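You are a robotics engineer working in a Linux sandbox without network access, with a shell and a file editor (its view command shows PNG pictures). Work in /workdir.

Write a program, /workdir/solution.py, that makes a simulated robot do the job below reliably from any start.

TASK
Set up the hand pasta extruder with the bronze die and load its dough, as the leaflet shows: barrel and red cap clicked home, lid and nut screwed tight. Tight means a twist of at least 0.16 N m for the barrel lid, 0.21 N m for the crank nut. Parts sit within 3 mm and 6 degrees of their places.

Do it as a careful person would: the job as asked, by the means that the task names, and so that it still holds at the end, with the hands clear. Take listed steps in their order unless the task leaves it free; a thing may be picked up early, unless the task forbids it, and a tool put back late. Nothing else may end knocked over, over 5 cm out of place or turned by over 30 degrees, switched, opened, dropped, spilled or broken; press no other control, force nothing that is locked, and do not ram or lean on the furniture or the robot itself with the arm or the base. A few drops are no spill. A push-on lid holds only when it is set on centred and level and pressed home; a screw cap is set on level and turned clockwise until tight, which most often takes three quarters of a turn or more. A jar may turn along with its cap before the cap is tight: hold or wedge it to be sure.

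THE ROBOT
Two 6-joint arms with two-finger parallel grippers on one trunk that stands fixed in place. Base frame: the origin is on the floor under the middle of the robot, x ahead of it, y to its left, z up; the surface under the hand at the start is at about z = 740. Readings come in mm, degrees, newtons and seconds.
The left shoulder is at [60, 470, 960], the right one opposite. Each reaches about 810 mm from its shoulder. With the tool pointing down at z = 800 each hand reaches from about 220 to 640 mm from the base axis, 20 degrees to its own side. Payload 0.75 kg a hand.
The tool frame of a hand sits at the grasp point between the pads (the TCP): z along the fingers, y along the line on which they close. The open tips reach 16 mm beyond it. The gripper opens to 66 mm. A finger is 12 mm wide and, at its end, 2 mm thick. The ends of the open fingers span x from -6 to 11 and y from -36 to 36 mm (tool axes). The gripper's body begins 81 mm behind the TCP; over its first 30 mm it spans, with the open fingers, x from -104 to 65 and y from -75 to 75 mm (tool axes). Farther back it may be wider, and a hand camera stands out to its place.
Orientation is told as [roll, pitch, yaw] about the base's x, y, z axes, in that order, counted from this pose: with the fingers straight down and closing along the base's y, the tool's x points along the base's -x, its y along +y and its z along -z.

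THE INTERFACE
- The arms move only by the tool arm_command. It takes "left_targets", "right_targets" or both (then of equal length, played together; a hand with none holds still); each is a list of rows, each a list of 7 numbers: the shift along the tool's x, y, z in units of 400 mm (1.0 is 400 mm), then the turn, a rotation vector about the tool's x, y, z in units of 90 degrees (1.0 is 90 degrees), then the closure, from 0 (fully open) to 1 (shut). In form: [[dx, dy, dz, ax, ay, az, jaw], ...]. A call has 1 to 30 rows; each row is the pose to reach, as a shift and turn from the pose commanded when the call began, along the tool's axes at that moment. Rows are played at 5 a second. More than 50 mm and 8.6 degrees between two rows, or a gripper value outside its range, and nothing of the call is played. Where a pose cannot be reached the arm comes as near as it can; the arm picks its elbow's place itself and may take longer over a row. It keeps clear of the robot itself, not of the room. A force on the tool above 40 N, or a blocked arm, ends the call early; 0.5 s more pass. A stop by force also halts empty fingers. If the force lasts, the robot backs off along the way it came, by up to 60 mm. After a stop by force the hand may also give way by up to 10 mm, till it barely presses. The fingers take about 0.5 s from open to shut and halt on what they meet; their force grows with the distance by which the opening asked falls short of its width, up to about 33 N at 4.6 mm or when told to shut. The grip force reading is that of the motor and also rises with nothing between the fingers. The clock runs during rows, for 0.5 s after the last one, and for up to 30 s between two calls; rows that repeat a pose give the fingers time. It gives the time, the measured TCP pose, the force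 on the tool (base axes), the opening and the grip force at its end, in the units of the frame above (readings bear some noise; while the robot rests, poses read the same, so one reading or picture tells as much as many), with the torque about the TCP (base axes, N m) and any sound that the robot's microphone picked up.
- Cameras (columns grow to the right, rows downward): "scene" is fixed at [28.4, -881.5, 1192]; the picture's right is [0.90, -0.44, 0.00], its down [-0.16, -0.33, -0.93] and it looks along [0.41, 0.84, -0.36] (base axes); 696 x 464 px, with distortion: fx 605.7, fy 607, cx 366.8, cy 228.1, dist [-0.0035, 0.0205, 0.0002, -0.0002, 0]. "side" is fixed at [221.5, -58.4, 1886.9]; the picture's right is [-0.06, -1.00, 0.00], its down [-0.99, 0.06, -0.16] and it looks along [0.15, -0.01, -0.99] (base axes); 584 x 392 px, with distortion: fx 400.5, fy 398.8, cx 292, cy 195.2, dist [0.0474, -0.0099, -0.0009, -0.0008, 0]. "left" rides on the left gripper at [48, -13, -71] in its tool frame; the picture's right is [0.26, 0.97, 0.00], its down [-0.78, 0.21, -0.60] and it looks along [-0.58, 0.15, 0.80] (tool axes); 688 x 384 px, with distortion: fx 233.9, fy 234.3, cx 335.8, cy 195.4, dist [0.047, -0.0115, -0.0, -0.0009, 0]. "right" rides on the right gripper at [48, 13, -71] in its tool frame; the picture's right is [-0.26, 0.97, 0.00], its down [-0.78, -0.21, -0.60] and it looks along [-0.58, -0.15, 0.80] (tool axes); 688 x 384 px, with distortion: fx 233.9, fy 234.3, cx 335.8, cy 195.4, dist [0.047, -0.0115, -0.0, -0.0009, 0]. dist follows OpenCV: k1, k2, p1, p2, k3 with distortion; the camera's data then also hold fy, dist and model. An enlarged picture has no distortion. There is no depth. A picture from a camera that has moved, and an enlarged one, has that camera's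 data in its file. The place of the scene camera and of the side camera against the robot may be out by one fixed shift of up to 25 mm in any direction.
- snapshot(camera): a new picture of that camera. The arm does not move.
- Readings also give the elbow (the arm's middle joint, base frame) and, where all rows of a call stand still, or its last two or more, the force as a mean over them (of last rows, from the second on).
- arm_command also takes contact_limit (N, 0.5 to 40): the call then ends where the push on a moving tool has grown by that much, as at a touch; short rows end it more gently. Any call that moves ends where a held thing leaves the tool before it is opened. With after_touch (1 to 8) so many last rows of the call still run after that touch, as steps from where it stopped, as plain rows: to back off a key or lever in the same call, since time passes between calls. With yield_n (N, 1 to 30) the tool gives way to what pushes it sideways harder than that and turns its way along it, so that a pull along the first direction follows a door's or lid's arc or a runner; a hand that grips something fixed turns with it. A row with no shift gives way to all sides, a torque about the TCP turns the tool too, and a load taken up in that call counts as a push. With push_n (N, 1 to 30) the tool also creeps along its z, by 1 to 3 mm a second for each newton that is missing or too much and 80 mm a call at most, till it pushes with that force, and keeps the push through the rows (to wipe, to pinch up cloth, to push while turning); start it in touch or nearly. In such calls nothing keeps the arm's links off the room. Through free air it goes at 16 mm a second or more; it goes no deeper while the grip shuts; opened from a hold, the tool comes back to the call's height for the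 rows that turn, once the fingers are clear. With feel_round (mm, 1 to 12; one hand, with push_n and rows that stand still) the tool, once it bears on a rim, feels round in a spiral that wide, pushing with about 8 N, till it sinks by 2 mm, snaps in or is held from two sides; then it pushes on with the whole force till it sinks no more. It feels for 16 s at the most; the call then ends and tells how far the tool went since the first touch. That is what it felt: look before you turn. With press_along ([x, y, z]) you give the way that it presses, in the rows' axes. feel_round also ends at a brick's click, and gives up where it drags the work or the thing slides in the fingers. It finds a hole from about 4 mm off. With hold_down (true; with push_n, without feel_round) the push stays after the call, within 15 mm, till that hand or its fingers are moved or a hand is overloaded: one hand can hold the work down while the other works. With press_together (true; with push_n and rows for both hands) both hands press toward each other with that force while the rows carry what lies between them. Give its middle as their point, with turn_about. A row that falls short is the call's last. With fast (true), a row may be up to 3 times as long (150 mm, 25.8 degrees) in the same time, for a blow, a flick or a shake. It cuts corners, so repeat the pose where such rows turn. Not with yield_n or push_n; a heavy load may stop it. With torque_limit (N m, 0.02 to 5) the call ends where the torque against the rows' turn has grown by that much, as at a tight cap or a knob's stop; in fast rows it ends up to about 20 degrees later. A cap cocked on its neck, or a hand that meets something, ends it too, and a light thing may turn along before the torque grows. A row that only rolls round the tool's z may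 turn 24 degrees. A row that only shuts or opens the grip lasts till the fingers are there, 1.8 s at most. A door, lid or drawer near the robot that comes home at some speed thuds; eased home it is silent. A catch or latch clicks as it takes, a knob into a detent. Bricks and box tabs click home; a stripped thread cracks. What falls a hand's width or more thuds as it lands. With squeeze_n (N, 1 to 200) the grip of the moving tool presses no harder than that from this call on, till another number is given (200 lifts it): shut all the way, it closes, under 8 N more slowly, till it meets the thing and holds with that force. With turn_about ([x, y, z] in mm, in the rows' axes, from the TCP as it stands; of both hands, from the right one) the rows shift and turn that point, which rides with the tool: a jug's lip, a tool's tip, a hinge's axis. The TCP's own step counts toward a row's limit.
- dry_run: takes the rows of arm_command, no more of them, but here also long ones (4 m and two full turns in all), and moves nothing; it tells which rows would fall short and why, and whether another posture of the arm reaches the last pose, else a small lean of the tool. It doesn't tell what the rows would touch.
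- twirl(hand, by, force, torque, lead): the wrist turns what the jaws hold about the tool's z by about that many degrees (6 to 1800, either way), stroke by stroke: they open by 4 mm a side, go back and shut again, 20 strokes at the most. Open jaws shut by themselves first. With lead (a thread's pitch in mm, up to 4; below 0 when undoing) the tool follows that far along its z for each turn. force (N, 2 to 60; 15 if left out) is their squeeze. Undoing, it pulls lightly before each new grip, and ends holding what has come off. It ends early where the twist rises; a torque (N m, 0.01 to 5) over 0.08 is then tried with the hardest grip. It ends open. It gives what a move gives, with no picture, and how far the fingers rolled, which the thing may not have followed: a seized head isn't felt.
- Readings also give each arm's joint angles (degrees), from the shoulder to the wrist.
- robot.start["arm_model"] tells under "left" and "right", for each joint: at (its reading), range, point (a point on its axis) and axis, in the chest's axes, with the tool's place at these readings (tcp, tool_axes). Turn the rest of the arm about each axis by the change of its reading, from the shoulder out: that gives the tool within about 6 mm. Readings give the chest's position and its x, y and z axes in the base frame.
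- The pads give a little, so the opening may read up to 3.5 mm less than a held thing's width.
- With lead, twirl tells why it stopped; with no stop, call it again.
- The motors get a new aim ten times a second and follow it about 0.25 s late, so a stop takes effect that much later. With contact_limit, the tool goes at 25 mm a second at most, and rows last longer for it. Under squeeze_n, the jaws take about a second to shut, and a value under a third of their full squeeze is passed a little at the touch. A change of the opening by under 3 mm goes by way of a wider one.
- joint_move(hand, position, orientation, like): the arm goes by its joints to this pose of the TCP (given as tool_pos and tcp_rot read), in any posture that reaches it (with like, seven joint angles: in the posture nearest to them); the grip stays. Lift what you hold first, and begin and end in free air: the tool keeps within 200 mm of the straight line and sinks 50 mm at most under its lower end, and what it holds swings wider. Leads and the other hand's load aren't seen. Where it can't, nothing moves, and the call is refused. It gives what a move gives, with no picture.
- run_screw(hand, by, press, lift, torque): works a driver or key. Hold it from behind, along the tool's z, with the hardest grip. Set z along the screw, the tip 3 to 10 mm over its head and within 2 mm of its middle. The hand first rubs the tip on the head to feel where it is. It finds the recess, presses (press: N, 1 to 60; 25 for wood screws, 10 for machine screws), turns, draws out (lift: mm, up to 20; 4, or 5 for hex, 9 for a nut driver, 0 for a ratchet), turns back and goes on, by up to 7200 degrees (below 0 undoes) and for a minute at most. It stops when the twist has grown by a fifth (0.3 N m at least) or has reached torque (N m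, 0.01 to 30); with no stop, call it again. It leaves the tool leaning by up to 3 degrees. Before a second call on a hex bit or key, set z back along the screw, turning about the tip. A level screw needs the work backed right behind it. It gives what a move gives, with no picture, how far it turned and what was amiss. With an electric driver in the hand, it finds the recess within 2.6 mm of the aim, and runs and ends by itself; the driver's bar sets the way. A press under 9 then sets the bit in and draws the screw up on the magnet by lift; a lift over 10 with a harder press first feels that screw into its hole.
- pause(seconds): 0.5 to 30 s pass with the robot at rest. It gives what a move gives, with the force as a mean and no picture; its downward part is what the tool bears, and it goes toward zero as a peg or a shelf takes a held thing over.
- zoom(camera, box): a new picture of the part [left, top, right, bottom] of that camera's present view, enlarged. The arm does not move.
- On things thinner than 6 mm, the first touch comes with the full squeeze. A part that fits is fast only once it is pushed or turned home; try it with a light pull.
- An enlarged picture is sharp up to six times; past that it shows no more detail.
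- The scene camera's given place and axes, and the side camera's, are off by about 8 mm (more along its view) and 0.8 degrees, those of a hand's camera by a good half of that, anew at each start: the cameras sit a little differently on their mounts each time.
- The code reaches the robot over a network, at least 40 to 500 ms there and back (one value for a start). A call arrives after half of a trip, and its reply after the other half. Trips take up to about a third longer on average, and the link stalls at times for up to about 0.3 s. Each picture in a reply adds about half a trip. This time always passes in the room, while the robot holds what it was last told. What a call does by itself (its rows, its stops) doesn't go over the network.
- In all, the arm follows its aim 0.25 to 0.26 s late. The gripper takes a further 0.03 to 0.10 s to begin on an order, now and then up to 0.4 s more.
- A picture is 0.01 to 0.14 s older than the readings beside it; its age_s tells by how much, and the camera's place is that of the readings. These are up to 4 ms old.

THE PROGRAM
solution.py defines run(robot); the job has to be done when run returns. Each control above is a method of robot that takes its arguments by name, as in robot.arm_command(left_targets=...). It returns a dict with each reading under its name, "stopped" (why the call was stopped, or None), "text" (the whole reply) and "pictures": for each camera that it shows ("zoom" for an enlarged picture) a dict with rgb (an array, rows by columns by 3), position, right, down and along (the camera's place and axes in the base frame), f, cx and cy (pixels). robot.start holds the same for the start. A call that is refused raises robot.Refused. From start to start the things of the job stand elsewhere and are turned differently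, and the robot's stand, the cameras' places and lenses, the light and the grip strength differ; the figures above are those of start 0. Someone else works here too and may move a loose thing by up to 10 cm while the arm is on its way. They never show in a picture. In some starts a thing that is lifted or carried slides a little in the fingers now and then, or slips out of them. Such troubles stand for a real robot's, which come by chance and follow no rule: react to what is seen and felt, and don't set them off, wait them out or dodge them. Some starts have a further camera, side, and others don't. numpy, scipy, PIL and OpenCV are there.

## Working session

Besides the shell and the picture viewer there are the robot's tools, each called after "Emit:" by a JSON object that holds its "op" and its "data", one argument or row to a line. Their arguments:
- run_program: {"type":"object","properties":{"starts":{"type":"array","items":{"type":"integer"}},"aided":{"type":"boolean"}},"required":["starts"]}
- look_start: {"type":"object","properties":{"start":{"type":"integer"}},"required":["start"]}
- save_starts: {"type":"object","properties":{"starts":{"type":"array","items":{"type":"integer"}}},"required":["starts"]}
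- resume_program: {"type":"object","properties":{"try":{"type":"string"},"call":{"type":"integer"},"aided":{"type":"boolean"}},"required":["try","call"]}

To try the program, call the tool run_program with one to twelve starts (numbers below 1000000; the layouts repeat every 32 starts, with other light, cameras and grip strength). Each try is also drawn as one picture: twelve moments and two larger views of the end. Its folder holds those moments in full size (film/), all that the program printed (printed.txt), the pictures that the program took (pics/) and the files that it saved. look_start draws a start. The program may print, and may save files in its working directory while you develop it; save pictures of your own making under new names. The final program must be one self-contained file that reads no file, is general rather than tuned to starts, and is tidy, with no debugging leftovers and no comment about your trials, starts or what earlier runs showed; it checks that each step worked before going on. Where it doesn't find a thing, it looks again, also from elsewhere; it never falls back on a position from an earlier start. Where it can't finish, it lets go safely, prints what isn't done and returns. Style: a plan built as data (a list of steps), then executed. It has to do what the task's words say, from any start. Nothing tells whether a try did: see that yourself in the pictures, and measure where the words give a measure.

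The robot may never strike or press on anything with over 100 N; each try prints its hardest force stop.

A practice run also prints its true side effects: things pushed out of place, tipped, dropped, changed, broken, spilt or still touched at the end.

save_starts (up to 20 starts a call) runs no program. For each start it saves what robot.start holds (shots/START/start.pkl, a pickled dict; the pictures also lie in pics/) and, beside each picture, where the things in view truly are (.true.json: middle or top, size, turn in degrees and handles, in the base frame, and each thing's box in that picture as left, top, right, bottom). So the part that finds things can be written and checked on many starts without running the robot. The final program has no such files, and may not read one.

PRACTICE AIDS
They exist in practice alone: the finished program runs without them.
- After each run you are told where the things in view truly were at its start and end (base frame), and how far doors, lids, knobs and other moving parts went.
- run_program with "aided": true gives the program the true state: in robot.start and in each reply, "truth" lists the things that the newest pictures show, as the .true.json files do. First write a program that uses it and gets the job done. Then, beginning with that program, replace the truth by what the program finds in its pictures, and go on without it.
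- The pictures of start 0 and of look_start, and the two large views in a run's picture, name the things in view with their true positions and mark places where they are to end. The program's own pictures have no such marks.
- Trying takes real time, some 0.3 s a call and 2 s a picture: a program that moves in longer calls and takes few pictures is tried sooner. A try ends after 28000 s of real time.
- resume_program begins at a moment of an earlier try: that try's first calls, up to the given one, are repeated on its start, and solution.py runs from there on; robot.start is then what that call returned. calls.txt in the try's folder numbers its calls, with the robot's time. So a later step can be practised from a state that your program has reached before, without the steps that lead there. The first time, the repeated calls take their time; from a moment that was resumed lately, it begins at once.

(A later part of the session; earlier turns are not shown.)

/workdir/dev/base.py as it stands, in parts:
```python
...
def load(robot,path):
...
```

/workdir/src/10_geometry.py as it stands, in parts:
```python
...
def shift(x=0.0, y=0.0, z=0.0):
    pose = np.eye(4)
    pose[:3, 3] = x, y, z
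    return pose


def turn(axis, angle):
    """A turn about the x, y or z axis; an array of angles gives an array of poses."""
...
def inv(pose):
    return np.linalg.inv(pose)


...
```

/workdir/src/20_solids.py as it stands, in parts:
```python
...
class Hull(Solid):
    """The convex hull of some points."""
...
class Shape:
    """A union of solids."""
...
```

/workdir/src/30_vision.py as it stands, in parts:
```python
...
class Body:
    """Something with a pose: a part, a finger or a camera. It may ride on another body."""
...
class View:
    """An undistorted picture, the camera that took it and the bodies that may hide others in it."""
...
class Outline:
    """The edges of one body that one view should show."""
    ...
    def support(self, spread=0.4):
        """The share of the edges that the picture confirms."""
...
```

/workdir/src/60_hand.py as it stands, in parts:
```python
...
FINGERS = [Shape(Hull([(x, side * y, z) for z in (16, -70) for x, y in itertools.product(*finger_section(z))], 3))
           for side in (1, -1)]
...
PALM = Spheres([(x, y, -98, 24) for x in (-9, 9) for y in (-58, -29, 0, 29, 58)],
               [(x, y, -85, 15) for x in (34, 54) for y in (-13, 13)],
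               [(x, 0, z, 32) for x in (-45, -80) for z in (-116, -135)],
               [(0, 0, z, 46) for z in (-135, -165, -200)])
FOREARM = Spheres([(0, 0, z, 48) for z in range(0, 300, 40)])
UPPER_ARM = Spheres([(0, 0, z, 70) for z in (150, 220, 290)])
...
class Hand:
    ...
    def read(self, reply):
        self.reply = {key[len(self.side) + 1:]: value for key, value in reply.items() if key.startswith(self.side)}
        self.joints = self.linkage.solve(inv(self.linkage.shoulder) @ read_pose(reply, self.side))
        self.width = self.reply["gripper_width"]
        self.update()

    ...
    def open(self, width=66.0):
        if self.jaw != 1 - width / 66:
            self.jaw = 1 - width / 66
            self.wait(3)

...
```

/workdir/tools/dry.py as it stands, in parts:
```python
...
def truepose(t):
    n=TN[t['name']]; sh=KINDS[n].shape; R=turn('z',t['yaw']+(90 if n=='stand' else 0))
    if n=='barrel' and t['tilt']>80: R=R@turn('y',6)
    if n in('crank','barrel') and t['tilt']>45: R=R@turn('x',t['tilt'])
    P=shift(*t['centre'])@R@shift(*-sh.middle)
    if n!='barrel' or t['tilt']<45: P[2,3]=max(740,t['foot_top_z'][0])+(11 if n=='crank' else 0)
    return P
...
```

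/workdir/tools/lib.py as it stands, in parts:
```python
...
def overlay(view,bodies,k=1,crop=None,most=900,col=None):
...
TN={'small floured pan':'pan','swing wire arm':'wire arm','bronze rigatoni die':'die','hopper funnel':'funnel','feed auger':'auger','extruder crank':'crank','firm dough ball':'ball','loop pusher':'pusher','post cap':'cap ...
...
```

Emit:
{"op": "run_program", "data": {
  "starts": [1,4,6,7,8,10,11,12,13,18],
  "aided": true
}}

```text
start 1: the program ran to its end; ended at 127 s after 66 calls; force stops 0; side effects: none; picture: runs/041_start1/film.png
truly, at the start (base frame, mm): small floured pan middle [368.0, 241.0, 750.0], turned -83.0 degrees; swing wire arm middle [384.0, 404.0, 751.0], turned 96.0 degrees; bronze rigatoni die middle [290.0, -290.0, 751.0], turned -156.0 degrees; hopper funnel middle [316.0, 81.0, 758.0], turned 20.0 degrees; feed auger middle [565.0, -166.0, 834.0], turned 164.0 degrees; extruder crank middle [378.0, -301.0, 751.0], turned -88.0 degrees; firm dough ball middle [535.0, 171.0, 754.0], turned -15.0 degrees; firm dough ball middle [635.0, -12.0, 754.0], turned 21.0 degrees; loop pusher middle [495.0, 443.0, 786.0], turned 113.0 degrees; post cap middle [617.0, -128.0, 748.0], turned 83.0 degrees; extruder barrel middle [522.0, -520.0, 766.0], turned -129.0 degrees; barrel lid middle [605.0, -318.0, 755.0], turned 31.0 degrees; crank nut middle [357.0, -201.0, 749.0], turned 29.0 degrees; steel spaghetti die middle [306.0, -115.0, 751.0], turned -90.0 degrees; extruder stand middle [481.0, 6.0, 785.0], turned -90.0 degrees; drying block middle [495.0, -323.0, 750.0], turned -94.0 degrees
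truly, at the end (base frame, mm): small floured pan middle [368.0, 241.0, 750.0], turned -83.0 degrees; swing wire arm middle [384.0, 404.0, 751.0], turned 96.0 degrees; bronze rigatoni die middle [290.0, -290.0, 751.0], turned -156.0 degrees; hopper funnel middle [316.0, 81.0, 758.0], turned 20.0 degrees; feed auger middle [565.0, -166.0, 834.0], turned 164.0 degrees; extruder crank middle [378.0, -301.0, 751.0], turned -88.0 degrees; firm dough ball middle [535.0, 171.0, 754.0], turned -15.0 degrees; firm dough ball middle [635.0, -12.0, 754.0], turned 21.0 degrees; loop pusher middle [495.0, 443.0, 786.0], turned 113.0 degrees; post cap middle [617.0, -128.0, 748.0], turned 83.0 degrees; extruder barrel middle [522.0, -520.0, 766.0], turned -129.0 degrees; barrel lid middle [605.0, -318.0, 755.0], turned 31.0 degrees; crank nut middle [357.0, -201.0, 749.0], turned 29.0 degrees; extruder stand middle [481.0, 6.0, 785.0], turned -90.0 degrees; drying block middle [495.0, -323.0, 750.0], turned -94.0 degrees; steel spaghetti die middle [306.0, -115.0, 751.0], turned -90.0 degrees

start 4: the program ran to its end; ended at 153 s after 65 calls; force stops 0; side effects: none; picture: runs/041_start4/film.png
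truly, at the start (base frame, mm): small floured pan middle [393.0, 225.0, 750.0], turned -123.0 degrees; swing wire arm middle [416.0, 354.0, 751.0], turned 180.0 degrees; bronze rigatoni die middle [372.0, -216.0, 751.0], turned 11.0 degrees; hopper funnel middle [343.0, -16.0, 758.0], turned 25.0 degrees; feed auger middle [347.0, -334.0, 834.0], turned -139.0 degrees; extruder crank middle [457.0, -327.0, 751.0], turned -73.0 degrees; firm dough ball middle [699.0, 234.0, 754.0], turned -99.0 degrees; firm dough ball middle [493.0, 470.0, 754.0], turned 7.0 degrees; loop pusher middle [595.0, 202.0, 786.0], turned -82.0 degrees; post cap middle [402.0, 99.0, 748.0], turned 117.0 degrees; extruder barrel middle [654.0, -181.0, 815.0], turned 82.0 degrees; barrel lid middle [454.0, -189.0, 755.0], turned -74.0 degrees; crank nut middle [613.0, -420.0, 749.0], turned -91.0 degrees; steel spaghetti die middle [356.0, -115.0, 751.0], turned -90.0 degrees; dough board middle [571.0, 315.0, 744.0], turned -90.0 degrees; extruder stand middle [531.0, 6.0, 785.0], turned -90.0 degrees
truly, at the end (base frame, mm): small floured pan middle [393.0, 225.0, 750.0], turned -123.0 degrees; swing wire arm middle [416.0, 354.0, 751.0], turned 180.0 degrees; bronze rigatoni die middle [372.0, -216.0, 751.0], turned 11.0 degrees; hopper funnel middle [343.0, -16.0, 758.0], turned 25.0 degrees; feed auger middle [347.0, -334.0, 834.0], turned -139.0 degrees; extruder crank middle [457.0, -327.0, 751.0], turned -73.0 degrees; firm dough ball middle [699.0, 234.0, 754.0], turned -99.0 degrees; firm dough ball middle [493.0, 470.0, 754.0], turned 7.0 degrees; loop pusher middle [595.0, 202.0, 786.0], turned -82.0 degrees; post cap middle [402.0, 99.0, 748.0], turned 117.0 degrees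; extruder barrel middle [654.0, -181.0, 815.0], turned 82.0 degrees; barrel lid middle [454.0, -189.0, 755.0], turned -74.0 degrees; crank nut middle [613.0, -420.0, 749.0], turned -91.0 degrees; steel spaghetti die middle [356.0, -115.0, 751.0], turned -90.0 degrees; extruder stand middle [531.0, 6.0, 785.0], turned -90.0 degrees

start 6: the program ran to its end; ended at 144 s after 65 calls; force stops 0; side effects: none; picture: runs/041_start6/film.png
truly, at the start (base frame, mm): small floured pan middle [380.0, 230.0, 750.0], turned -79.0 degrees; swing wire arm middle [371.0, 399.0, 751.0], turned -124.0 degrees; bronze rigatoni die middle [337.0, 37.0, 751.0], turned -150.0 degrees; hopper funnel middle [729.0, 267.0, 758.0], turned 65.0 degrees; feed auger middle [623.0, -17.0, 834.0], turned 116.0 degrees; extruder crank middle [312.0, -288.0, 751.0], turned -76.0 degrees; firm dough ball middle [615.0, 109.0, 754.0], turned 140.0 degrees; firm dough ball middle [653.0, 225.0, 754.0], turned -90.0 degrees; loop pusher middle [579.0, 449.0, 786.0], turned -26.0 degrees; post cap middle [271.0, 191.0, 748.0], turned 83.0 degrees; extruder barrel middle [443.0, -482.0, 766.0], turned 144.0 degrees; barrel lid middle [420.0, -218.0, 755.0], turned -4.0 degrees; crank nut middle [411.0, -343.0, 749.0], turned 13.0 degrees; steel spaghetti die middle [306.0, -115.0, 751.0], turned -90.0 degrees; extruder stand middle [481.0, 6.0, 785.0], turned -90.0 degrees; dough board middle [521.0, 315.0, 744.0], turned -90.0 degrees
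truly, at the end (base frame, mm): small floured pan middle [380.0, 230.0, 750.0], turned -79.0 degrees; swing wire arm middle [371.0, 399.0, 751.0], turned -124.0 degrees; bronze rigatoni die middle [337.0, 37.0, 751.0], turned -150.0 degrees; hopper funnel middle [729.0, 267.0, 758.0], turned 65.0 degrees; feed auger middle [623.0, -17.0, 834.0], turned 116.0 degrees; extruder crank middle [312.0, -288.0, 751.0], turned -76.0 degrees; firm dough ball middle [615.0, 109.0, 754.0], turned 140.0 degrees; firm dough ball middle [653.0, 225.0, 754.0], turned -90.0 degrees; loop pusher middle [579.0, 449.0, 786.0], turned -26.0 degrees; post cap middle [271.0, 191.0, 748.0], turned 83.0 degrees; extruder barrel middle [443.0, -482.0, 766.0], turned 144.0 degrees; barrel lid middle [420.0, -218.0, 755.0], turned -4.0 degrees; crank nut middle [411.0, -343.0, 749.0], turned 13.0 degrees; drying block middle [534.0, -287.0, 750.0], turned -96.0 degrees; extruder stand middle [481.0, 6.0, 785.0], turned -90.0 degrees; steel spaghetti die middle [306.0, -115.0, 751.0], turned -90.0 degrees

start 7: the program ran to its end; ended at 122 s after 65 calls; force stops 0; side effects: none; picture: runs/041_start7/film.png
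truly, at the start (base frame, mm): small floured pan middle [375.0, 212.0, 750.0], turned -75.0 degrees; swing wire arm middle [352.0, 379.0, 751.0], turned -160.0 degrees; bronze rigatoni die middle [343.0, -347.0, 751.0], turned -166.0 degrees; hopper funnel middle [508.0, 465.0, 758.0], turned -154.0 degrees; feed auger middle [605.0, -206.0, 834.0], turned 51.0 degrees; extruder crank middle [444.0, -335.0, 751.0], turned -101.0 degrees; firm dough ball middle [522.0, 313.0, 762.0], turned 63.0 degrees; firm dough ball middle [665.0, 111.0, 754.0], turned 142.0 degrees; loop pusher middle [633.0, 216.0, 786.0], turned -66.0 degrees; post cap middle [370.0, 104.0, 748.0], turned -25.0 degrees; extruder barrel middle [691.0, -373.0, 815.0], turned 168.0 degrees; barrel lid middle [432.0, -217.0, 755.0], turned -73.0 degrees; crank nut middle [347.0, -230.0, 749.0], turned -116.0 degrees; steel spaghetti die middle [356.0, -115.0, 751.0], turned -90.0 degrees; extruder stand middle [531.0, 6.0, 785.0], turned -90.0 degrees; dough board middle [539.0, 285.0, 744.0], turned -110.0 degrees
truly, at the end (base frame, mm): small floured pan middle [375.0, 212.0, 750.0], turned -75.0 degrees; swing wire arm middle [352.0, 379.0, 751.0], turned -160.0 degrees; bronze rigatoni die middle [343.0, -347.0, 751.0], turned -166.0 degrees; hopper funnel middle [508.0, 465.0, 758.0], turned -154.0 degrees; feed auger middle [605.0, -206.0, 834.0], turned 51.0 degrees; extruder crank middle [444.0, -335.0, 751.0], turned -101.0 degrees; firm dough ball middle [522.0, 313.0, 762.0], turned 63.0 degrees; firm dough ball middle [665.0, 111.0, 754.0], turned 142.0 degrees; loop pusher middle [633.0, 216.0, 786.0], turned -66.0 degrees; post cap middle [370.0, 104.0, 748.0], turned -25.0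 degrees; extruder barrel middle [691.0, -373.0, 815.0], turned 168.0 degrees; barrel lid middle [432.0, -217.0, 755.0], turned -73.0 degrees; crank nut middle [347.0, -230.0, 749.0], turned -116.0 degrees; extruder stand middle [531.0, 6.0, 785.0], turned -90.0 degrees; steel spaghetti die middle [356.0, -115.0, 751.0], turned -90.0 degrees; drying block middle [599.0, -344.0, 750.0], turned -60.0 degrees

start 8: the program ran to its end; ended at 123 s after 65 calls; force stops 0; side effects: none; picture: runs/041_start8/film.png
truly, at the start (base frame, mm): small floured pan middle [422.0, 169.0, 750.0], turned 133.0 degrees; swing wire arm middle [577.0, 384.0, 751.0], turned -9.0 degrees; bronze rigatoni die middle [384.0, -336.0, 751.0], turned 169.0 degrees; hopper funnel middle [717.0, 237.0, 758.0], turned -113.0 degrees; feed auger middle [688.0, 108.0, 834.0], turned 48.0 degrees; extruder crank middle [486.0, -377.0, 751.0], turned -77.0 degrees; firm dough ball middle [554.0, 146.0, 754.0], turned 122.0 degrees; firm dough ball middle [409.0, -21.0, 754.0], turned -86.0 degrees; loop pusher middle [519.0, 303.0, 786.0], turned 149.0 degrees; post cap middle [357.0, -33.0, 748.0], turned -142.0 degrees; extruder barrel middle [689.0, -330.0, 815.0], turned 166.0 degrees; barrel lid middle [520.0, -219.0, 755.0], turned -143.0 degrees; crank nut middle [398.0, -82.0, 749.0], turned -154.0 degrees; steel spaghetti die middle [406.0, -165.0, 751.0], turned -90.0 degrees; extruder stand middle [581.0, -44.0, 785.0], turned -90.0 degrees; dough board middle [621.0, 265.0, 744.0], turned -90.0 degrees
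truly, at the end (base frame, mm): small floured pan middle [422.0, 169.0, 750.0], turned 133.0 degrees; swing wire arm middle [577.0, 384.0, 751.0], turned -9.0 degrees; bronze rigatoni die middle [384.0, -336.0, 751.0], turned 169.0 degrees; hopper funnel middle [717.0, 237.0, 758.0], turned -113.0 degrees; feed auger middle [688.0, 108.0, 834.0], turned 48.0 degrees; extruder crank middle [486.0, -377.0, 751.0], turned -77.0 degrees; firm dough ball middle [554.0, 146.0, 754.0], turned 122.0 degrees; firm dough ball middle [409.0, -21.0, 754.0], turned -86.0 degrees; loop pusher middle [519.0, 303.0, 786.0], turned 149.0 degrees; post cap middle [357.0, -33.0, 748.0], turned -142.0 degrees; extruder barrel middle [689.0, -330.0, 815.0], turned 166.0 degrees; barrel lid middle [520.0, -219.0, 755.0], turned -143.0 degrees; crank nut middle [398.0, -82.0, 749.0], turned -154.0 degrees; steel spaghetti die middle [406.0, -165.0, 751.0], turned -90.0 degrees; extruder stand middle [581.0, -44.0, 785.0], turned -90.0 degrees; drying block middle [641.0, -378.0, 750.0], turned -70.0 degrees

start 10: the program ran to its end; ended at 148 s after 65 calls; force stops 0; side effects: none; picture: runs/041_start10/film.png
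truly, at the start (base frame, mm): small floured pan middle [421.0, 152.0, 750.0], turned -89.0 degrees; swing wire arm middle [356.0, 372.0, 751.0], turned -69.0 degrees; bronze rigatoni die middle [376.0, 6.0, 751.0], turned 119.0 degrees; hopper funnel middle [460.0, 280.0, 758.0], turned 21.0 degrees; feed auger middle [624.0, -459.0, 834.0], turned -168.0 degrees; extruder crank middle [428.0, -340.0, 751.0], turned -98.0 degrees; firm dough ball middle [361.0, 259.0, 754.0], turned -90.0 degrees; firm dough ball middle [685.0, 172.0, 754.0], turned 101.0 degrees; loop pusher middle [692.0, 278.0, 786.0], turned 133.0 degrees; post cap middle [368.0, -86.0, 748.0], turned -11.0 degrees; extruder barrel middle [538.0, -425.0, 821.0], turned -90.0 degrees; barrel lid middle [320.0, -353.0, 755.0], turned 161.0 degrees; crank nut middle [401.0, -483.0, 749.0], turned 2.0 degrees; steel spaghetti die middle [356.0, -165.0, 751.0], turned -90.0 degrees; dough board middle [571.0, 265.0, 744.0], turned -90.0 degrees; extruder stand middle [531.0, -44.0, 785.0], turned -90.0 degrees
truly, at the end (base frame, mm): small floured pan middle [421.0, 152.0, 750.0], turned -89.0 degrees; swing wire arm middle [356.0, 372.0, 751.0], turned -69.0 degrees; bronze rigatoni die middle [376.0, 6.0, 751.0], turned 119.0 degrees; hopper funnel middle [460.0, 280.0, 758.0], turned 21.0 degrees; feed auger middle [624.0, -459.0, 834.0], turned -168.0 degrees; extruder crank middle [428.0, -340.0, 751.0], turned -98.0 degrees; firm dough ball middle [361.0, 259.0, 754.0], turned -90.0 degrees; firm dough ball middle [685.0, 172.0, 754.0], turned 101.0 degrees; loop pusher middle [692.0, 278.0, 786.0], turned 133.0 degrees; post cap middle [368.0, -86.0, 748.0], turned -11.0 degrees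; extruder barrel middle [538.0, -425.0, 821.0], turned -90.0 degrees; barrel lid middle [320.0, -353.0, 755.0], turned 161.0 degrees; crank nut middle [401.0, -483.0, 749.0], turned 2.0 degrees; extruder stand middle [531.0, -44.0, 785.0], turned -90.0 degrees; leaflet middle [781.0, -126.0, 873.0], turned -85.0 degrees; drying block middle [539.0, -353.0, 750.0], turned -90.0 degrees

start 11: the program ran to its end; ended at 123 s after 64 calls; force stops 0; side effects: none; picture: runs/041_start11/film.png
truly, at the start (base frame, mm): small floured pan middle [436.0, 243.0, 750.0], turned -100.0 degrees; swing wire arm middle [524.0, 561.0, 751.0], turned 167.0 degrees; bronze rigatoni die middle [416.0, 26.0, 751.0], turned -53.0 degrees; hopper funnel middle [411.0, 396.0, 758.0], turned 8.0 degrees; feed auger middle [725.0, -145.0, 834.0], turned -61.0 degrees; extruder crank middle [502.0, -269.0, 751.0], turned -70.0 degrees; firm dough ball middle [553.0, 435.0, 755.0], turned 45.0 degrees; firm dough ball middle [386.0, 144.0, 754.0], turned 159.0 degrees; loop pusher middle [660.0, 286.0, 786.0], turned -164.0 degrees; post cap middle [682.0, 210.0, 748.0], turned 82.0 degrees; extruder barrel middle [583.0, -420.0, 815.0], turned -176.0 degrees; barrel lid middle [517.0, -148.0, 755.0], turned 178.0 degrees; crank nut middle [366.0, -347.0, 749.0], turned 141.0 degrees; steel spaghetti die middle [406.0, -65.0, 751.0], turned -90.0 degrees; dough board middle [606.0, 408.0, 744.0], turned -83.0 degrees; extruder stand middle [581.0, 56.0, 785.0], turned -90.0 degrees
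truly, at the end (base frame, mm): small floured pan middle [436.0, 243.0, 750.0], turned -100.0 degrees; swing wire arm middle [524.0, 561.0, 751.0], turned 167.0 degrees; bronze rigatoni die middle [416.0, 26.0, 751.0], turned -53.0 degrees; hopper funnel middle [411.0, 396.0, 758.0], turned 8.0 degrees; feed auger middle [725.0, -145.0, 834.0], turned -61.0 degrees; extruder crank middle [502.0, -269.0, 751.0], turned -70.0 degrees; firm dough ball middle [553.0, 435.0, 755.0], turned 45.0 degrees; firm dough ball middle [386.0, 144.0, 754.0], turned 159.0 degrees; loop pusher middle [660.0, 286.0, 786.0], turned -164.0 degrees; post cap middle [682.0, 210.0, 748.0], turned 82.0 degrees; extruder barrel middle [583.0, -420.0, 815.0], turned -176.0 degrees; barrel lid middle [517.0, -148.0, 755.0], turned 178.0 degrees; crank nut middle [366.0, -347.0, 749.0], turned 141.0 degrees; steel spaghetti die middle [406.0, -65.0, 751.0], turned -90.0 degrees; extruder stand middle [581.0, 56.0, 785.0], turned -90.0 degrees; drying block middle [631.0, -225.0, 750.0], turned -90.0 degrees

start 12: the program ran to its end; ended at 130 s after 68 calls; force stops 0; side effects: none; picture: runs/041_start12/film.png
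truly, at the start (base frame, mm): small floured pan middle [366.0, 176.0, 750.0], turned -178.0 degrees; swing wire arm middle [416.0, 430.0, 751.0], turned 110.0 degrees; bronze rigatoni die middle [645.0, -265.0, 751.0], turned -74.0 degrees; hopper funnel middle [501.0, 140.0, 758.0], turned -79.0 degrees; feed auger middle [469.0, -217.0, 834.0], turned -131.0 degrees; extruder crank middle [393.0, -346.0, 751.0], turned -115.0 degrees; firm dough ball middle [601.0, 182.0, 762.0], turned 24.0 degrees; firm dough ball middle [605.0, 44.0, 754.0], turned -78.0 degrees; loop pusher middle [468.0, 289.0, 786.0], turned -152.0 degrees; post cap middle [315.0, 68.0, 748.0], turned 96.0 degrees; extruder barrel middle [589.0, -506.0, 815.0], turned -93.0 degrees; barrel lid middle [343.0, -466.0, 755.0], turned -92.0 degrees; crank nut middle [309.0, -80.0, 749.0], turned 98.0 degrees; steel spaghetti die middle [306.0, -165.0, 751.0], turned -90.0 degrees; extruder stand middle [481.0, -44.0, 785.0], turned -90.0 degrees; dough board middle [616.0, 230.0, 744.0], turned -125.0 degrees
truly, at the end (base frame, mm): small floured pan middle [366.0, 176.0, 750.0], turned -178.0 degrees; swing wire arm middle [416.0, 430.0, 751.0], turned 110.0 degrees; bronze rigatoni die middle [645.0, -265.0, 751.0], turned -74.0 degrees; hopper funnel middle [501.0, 140.0, 758.0], turned -79.0 degrees; feed auger middle [469.0, -217.0, 834.0], turned -131.0 degrees; extruder crank middle [393.0, -346.0, 751.0], turned -115.0 degrees; firm dough ball middle [601.0, 182.0, 762.0], turned 24.0 degrees; firm dough ball middle [605.0, 44.0, 754.0], turned -78.0 degrees; loop pusher middle [468.0, 289.0, 786.0], turned -152.0 degrees; post cap middle [315.0, 68.0, 748.0], turned 96.0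 degrees; extruder barrel middle [589.0, -506.0, 815.0], turned -93.0 degrees; barrel lid middle [343.0, -466.0, 755.0], turned -92.0 degrees; crank nut middle [309.0, -80.0, 749.0], turned 98.0 degrees; extruder stand middle [481.0, -44.0, 785.0], turned -90.0 degrees; drying block middle [511.0, -322.0, 750.0], turned -94.0 degrees; steel spaghetti die middle [306.0, -165.0, 751.0], turned -90.0 degrees

start 13: the program ran to its end; ended at 158 s after 65 calls; force stops 0; side effects: none; picture: runs/041_start13/film.png
truly, at the start (base frame, mm): small floured pan middle [338.0, 242.0, 750.0], turned -102.0 degrees; swing wire arm middle [341.0, 425.0, 751.0], turned 63.0 degrees; bronze rigatoni die middle [390.0, -147.0, 751.0], turned 78.0 degrees; hopper funnel middle [323.0, 102.0, 758.0], turned 154.0 degrees; feed auger middle [632.0, -246.0, 834.0], turned -10.0 degrees; extruder crank middle [405.0, -278.0, 751.0], turned -81.0 degrees; firm dough ball middle [590.0, 233.0, 754.0], turned 144.0 degrees; firm dough ball middle [639.0, 302.0, 754.0], turned -77.0 degrees; loop pusher middle [434.0, 383.0, 786.0], turned -106.0 degrees; post cap middle [304.0, 30.0, 748.0], turned -26.0 degrees; extruder barrel middle [653.0, -83.0, 796.0], turned 114.0 degrees; barrel lid middle [625.0, -11.0, 755.0], turned -177.0 degrees; crank nut middle [256.0, -329.0, 749.0], turned 77.0 degrees; extruder stand middle [481.0, 56.0, 785.0], turned -90.0 degrees; steel spaghetti die middle [306.0, -65.0, 751.0], turned -90.0 degrees; dough board middle [521.0, 365.0, 744.0], turned -90.0 degrees
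truly, at the end (base frame, mm): small floured pan middle [338.0, 242.0, 750.0], turned -102.0 degrees; swing wire arm middle [341.0, 425.0, 751.0], turned 63.0 degrees; bronze rigatoni die middle [390.0, -147.0, 751.0], turned 78.0 degrees; hopper funnel middle [323.0, 102.0, 758.0], turned 154.0 degrees; feed auger middle [632.0, -246.0, 834.0], turned -10.0 degrees; extruder crank middle [405.0, -278.0, 751.0], turned -81.0 degrees; firm dough ball middle [590.0, 233.0, 754.0], turned 144.0 degrees; firm dough ball middle [639.0, 302.0, 754.0], turned -77.0 degrees; loop pusher middle [434.0, 383.0, 786.0], turned -106.0 degrees; post cap middle [304.0, 30.0, 748.0], turned -26.0 degrees; extruder barrel middle [653.0, -83.0, 796.0], turned 114.0 degrees; barrel lid middle [625.0, -11.0, 755.0], turned -177.0 degrees; crank nut middle [256.0, -329.0, 749.0], turned 77.0 degrees; drying block middle [531.0, -225.0, 750.0], turned -90.0 degrees; extruder stand middle [481.0, 56.0, 785.0], turned -90.0 degrees; leaflet middle [779.0, -41.0, 873.0], turned -89.0 degrees

start 18: the program ran to its end; ended at 132 s after 67 calls; force stops 0; side effects: none; picture: runs/041_start18/film.png
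truly, at the start (base frame, mm): small floured pan middle [364.0, 184.0, 750.0], turned -176.0 degrees; swing wire arm middle [391.0, 396.0, 751.0], turned -69.0 degrees; bronze rigatoni die middle [371.0, -91.0, 751.0], turned -161.0 degrees; hopper funnel middle [596.0, 124.0, 758.0], turned 159.0 degrees; feed auger middle [468.0, -492.0, 834.0], turned 123.0 degrees; extruder crank middle [430.0, -294.0, 751.0], turned -107.0 degrees; firm dough ball middle [504.0, 147.0, 754.0], turned 104.0 degrees; firm dough ball middle [654.0, 55.0, 754.0], turned 180.0 degrees; loop pusher middle [664.0, 226.0, 786.0], turned -129.0 degrees; post cap middle [403.0, -5.0, 748.0], turned 57.0 degrees; extruder barrel middle [701.0, -495.0, 766.0], turned -120.0 degrees; barrel lid middle [713.0, -266.0, 755.0], turned -127.0 degrees; crank nut middle [350.0, -7.0, 749.0], turned 7.0 degrees; steel spaghetti die middle [356.0, -165.0, 751.0], turned -90.0 degrees; extruder stand middle [531.0, -44.0, 785.0], turned -90.0 degrees; dough board middle [571.0, 265.0, 744.0], turned -90.0 degrees
truly, at the end (base frame, mm): small floured pan middle [364.0, 184.0, 750.0], turned -176.0 degrees; swing wire arm middle [391.0, 396.0, 751.0], turned -69.0 degrees; bronze rigatoni die middle [371.0, -91.0, 751.0], turned -161.0 degrees; hopper funnel middle [596.0, 124.0, 758.0], turned 159.0 degrees; feed auger middle [468.0, -492.0, 834.0], turned 123.0 degrees; extruder crank middle [430.0, -294.0, 751.0], turned -107.0 degrees; firm dough ball middle [504.0, 147.0, 754.0], turned 104.0 degrees; firm dough ball middle [654.0, 55.0, 754.0], turned 180.0 degrees; loop pusher middle [664.0, 226.0, 786.0], turned -129.0 degrees; post cap middle [403.0, -5.0, 748.0], turned 57.0 degrees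; extruder barrel middle [701.0, -495.0, 766.0], turned -120.0 degrees; barrel lid middle [713.0, -266.0, 755.0], turned -127.0 degrees; crank nut middle [350.0, -7.0, 749.0], turned 7.0 degrees; drying block middle [545.0, -341.0, 750.0], turned -90.0 degrees; steel spaghetti die middle [356.0, -165.0, 751.0], turned -90.0 degrees; extruder stand middle [531.0, -44.0, 785.0], turned -90.0 degrees
```

```bash
cd /workdir && rm -f view/a.png && python3 - <<'E'
import pickle,glob,cv2,numpy as np
for f in sorted(glob.glob('runs/041_*/survey.pkl')):
    d=pickle.load(open(f,'rb')); T=d['truth']; s=np.array(T['extruder stand']['centre'])-[10,6,45]
    l=T.get('leaflet'); print(f[14:16],s[:2],(d['stand'][:3,3]-s).round(1),l and ((l['centre']-s),l['size'],l['yaw'],l['tilt']),len(T))
print(list(T))
d=pickle.load(open('runs/041_start13/survey.pkl','rb'))
ims=[cv2.resize(cv2.imdecode(v['rgb'],1)[:,:,::-1],None,fx=.5,fy=.5,interpolation=cv2.INTER_AREA) for v in d['views']]
cv2.imwrite('view/a.png',np.vstack([np.hstack(ims[k:k+4]) for k in range(0,16,4)]))
E
```

```text
1/ [471.   0.] [ 2.  -5.7  0. ] (array([325.,   5., 133.]), [420.0, 193.0, 265.0], -88.0, 0) 18
10 [521. -50.] [  4.3 -12.4   0. ] (array([260., -76., 133.]), [420.0, 193.0, 265.0], -85.0, 0) 18
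11 [571.  50.] [-3.8 -9.6  0. ] (array([272., 122., 133.]), [420.0, 193.0, 265.0], -92.0, 0) 18
12 [471. -50.] [0.2 4.1 0. ] (array([337.,  27., 133.]), [420.0, 193.0, 265.0], -90.0, 0) 18
13 [471.  50.] [-0.9 -0.6  0. ] (array([308., -91., 133.]), [420.0, 193.0, 265.0], -89.0, 0) 18
18 [521. -50.] [-1.7  0.6  0. ] (array([306.,  68., 133.]), [420.0, 193.0, 265.0], -96.0, 0) 18
4/ [521.   0.] [ 3.2 -3.9  0. ] (array([307., -31., 133.]), [420.0, 193.0, 265.0], -96.0, 0) 18
6/ [471.   0.] [-4.5  1.   0. ] (array([299., -38., 133.]), [420.0, 193.0, 265.0], -91.0, 0) 18
7/ [521.   0.] [-1.4  1.2  0. ] (array([316., -33., 133.]), [420.0, 193.0, 265.0], -92.0, 0) 18
8/ [571. -50.] [-8.   2.1  0. ] None 17
['small floured pan', 'swing wire arm', 'bronze rigatoni die', 'hopper funnel', 'feed auger', 'extruder crank', 'firm dough ball', 'firm dough ball2', 'loop pusher', 'post cap', 'extruder barrel', 'barrel lid', 'crank nut', 'steel spaghetti die', 'extruder stand', 'dough board', 'drying block']
```

View /workdir/view/a.png

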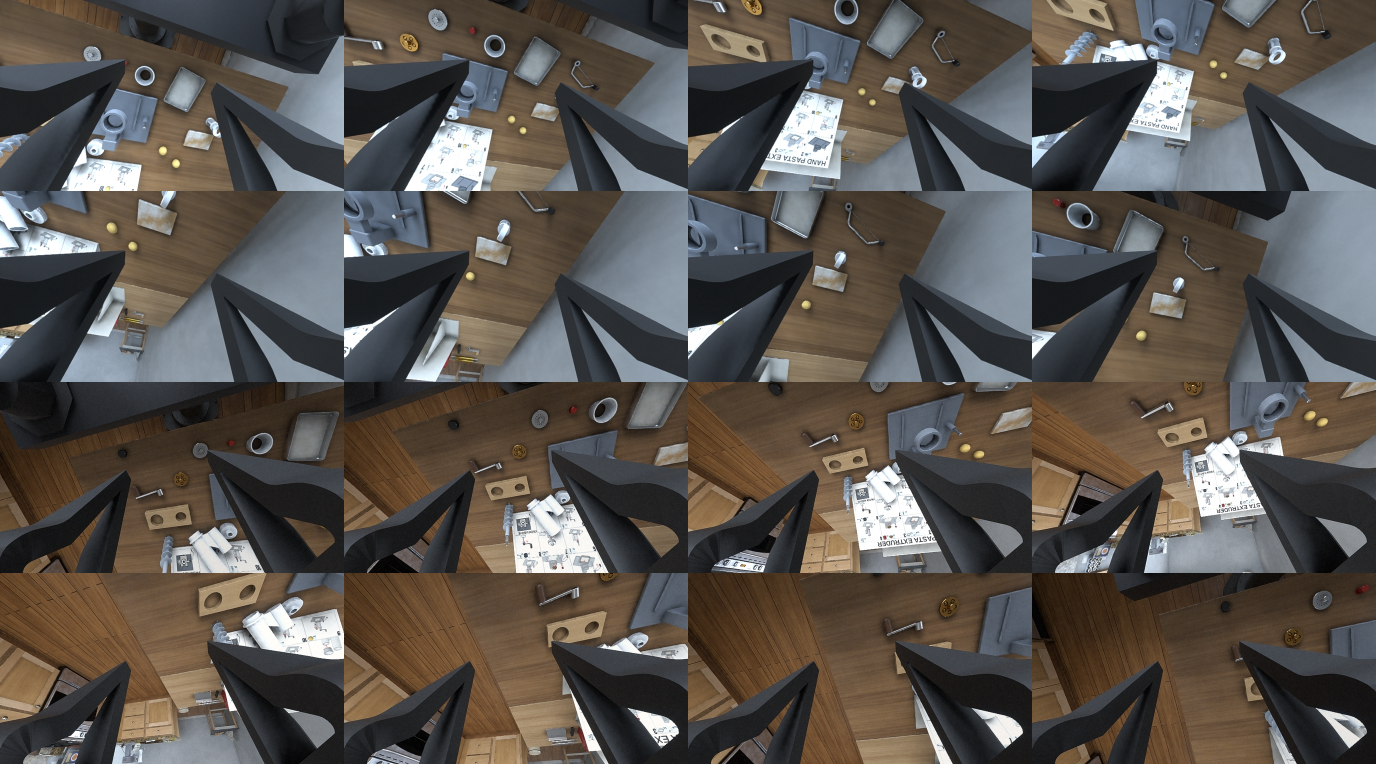

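```bash
cd /workdir && cat > tools/surv.py <<'E'
import sys; _n=__name__; __name__='m'
exec(open('/workdir/tools/dry.py').read()); __name__=_n
TN['firm dough ball2']='ball'
def survey(f):
    d=pickle.load(open(f,'rb'))
    V=[View({**v,'rgb':cv2.imdecode(v['rgb'],1)},Body(None,v['pose']),[Body([PALM,FOREARM,UPPER_ARM,*FINGERS][i],p) for i,p in v['robot']]) for v in d['views']]
    T=d['truth']; C=d['stand']@inv(truepose(T['extruder stand'])); tp={}
    for k,t in T.items():
        if k in TN: tp[{'firm dough ball':'first ball','firm dough ball2':'second ball'}.get(k,TN[k])]=C@truepose(t)
    if 'leaflet' in T: t=T['leaflet']; tp['leaflet']=C@shift(*t['centre'][:2],740)@turn('z',t['yaw']+90)@shift(-96.5)
    return V,tp,d
E
cat > /tmp/d2.py <<'E'
exec(open('/workdir/tools/surv.py').read())
V,tp,d=survey('/workdir/runs/041_start4/survey.pkl')
res=[]
for x0,x1,z1 in itertools.product((-4,-2,0,2,4),range(125,160,2),(260,262,264,266)):
    if (x1+z1//2)%2 and 0: continue
    b=Body(Shape(Hull([(x,y,z) for y in(-210,210) for x,z in((x0,0),(x1,z1),(x1+1,z1-1),(x0+1,0))],10)),tp['leaflet'])
    res.append((np.mean([Outline(v,b,80).support() for v in (V[2],V[3],V[10],V[11])]),x0,x1,z1))
print(sorted(res)[-5:]); _,x0,x1,z1=max(res)
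b=Body(Shape(Hull([(x,y,z) for y in(-210,210) for x,z in((x0,0),(x1,z1),(193,0))],10)),tp['leaflet'])
cv2.imwrite('/workdir/view/a.png',np.hstack([overlay(V[k],[b]) for k in(3,11)]))
E
rm -f view/a.png; export OMP_NUM_THREADS=1 OPENBLAS_NUM_THREADS=1; python3 /tmp/d2.py
```

```text
[(np.float64(0.8500535637140274), 2, 141, 266), (np.float64(0.8502155691385269), 0, 139, 266), (np.float64(0.8516101390123367), 0, 143, 266), (np.float64(0.8550635874271393), 0, 149, 264), (np.float64(0.8576251417398453), 0, 147, 264)]
```

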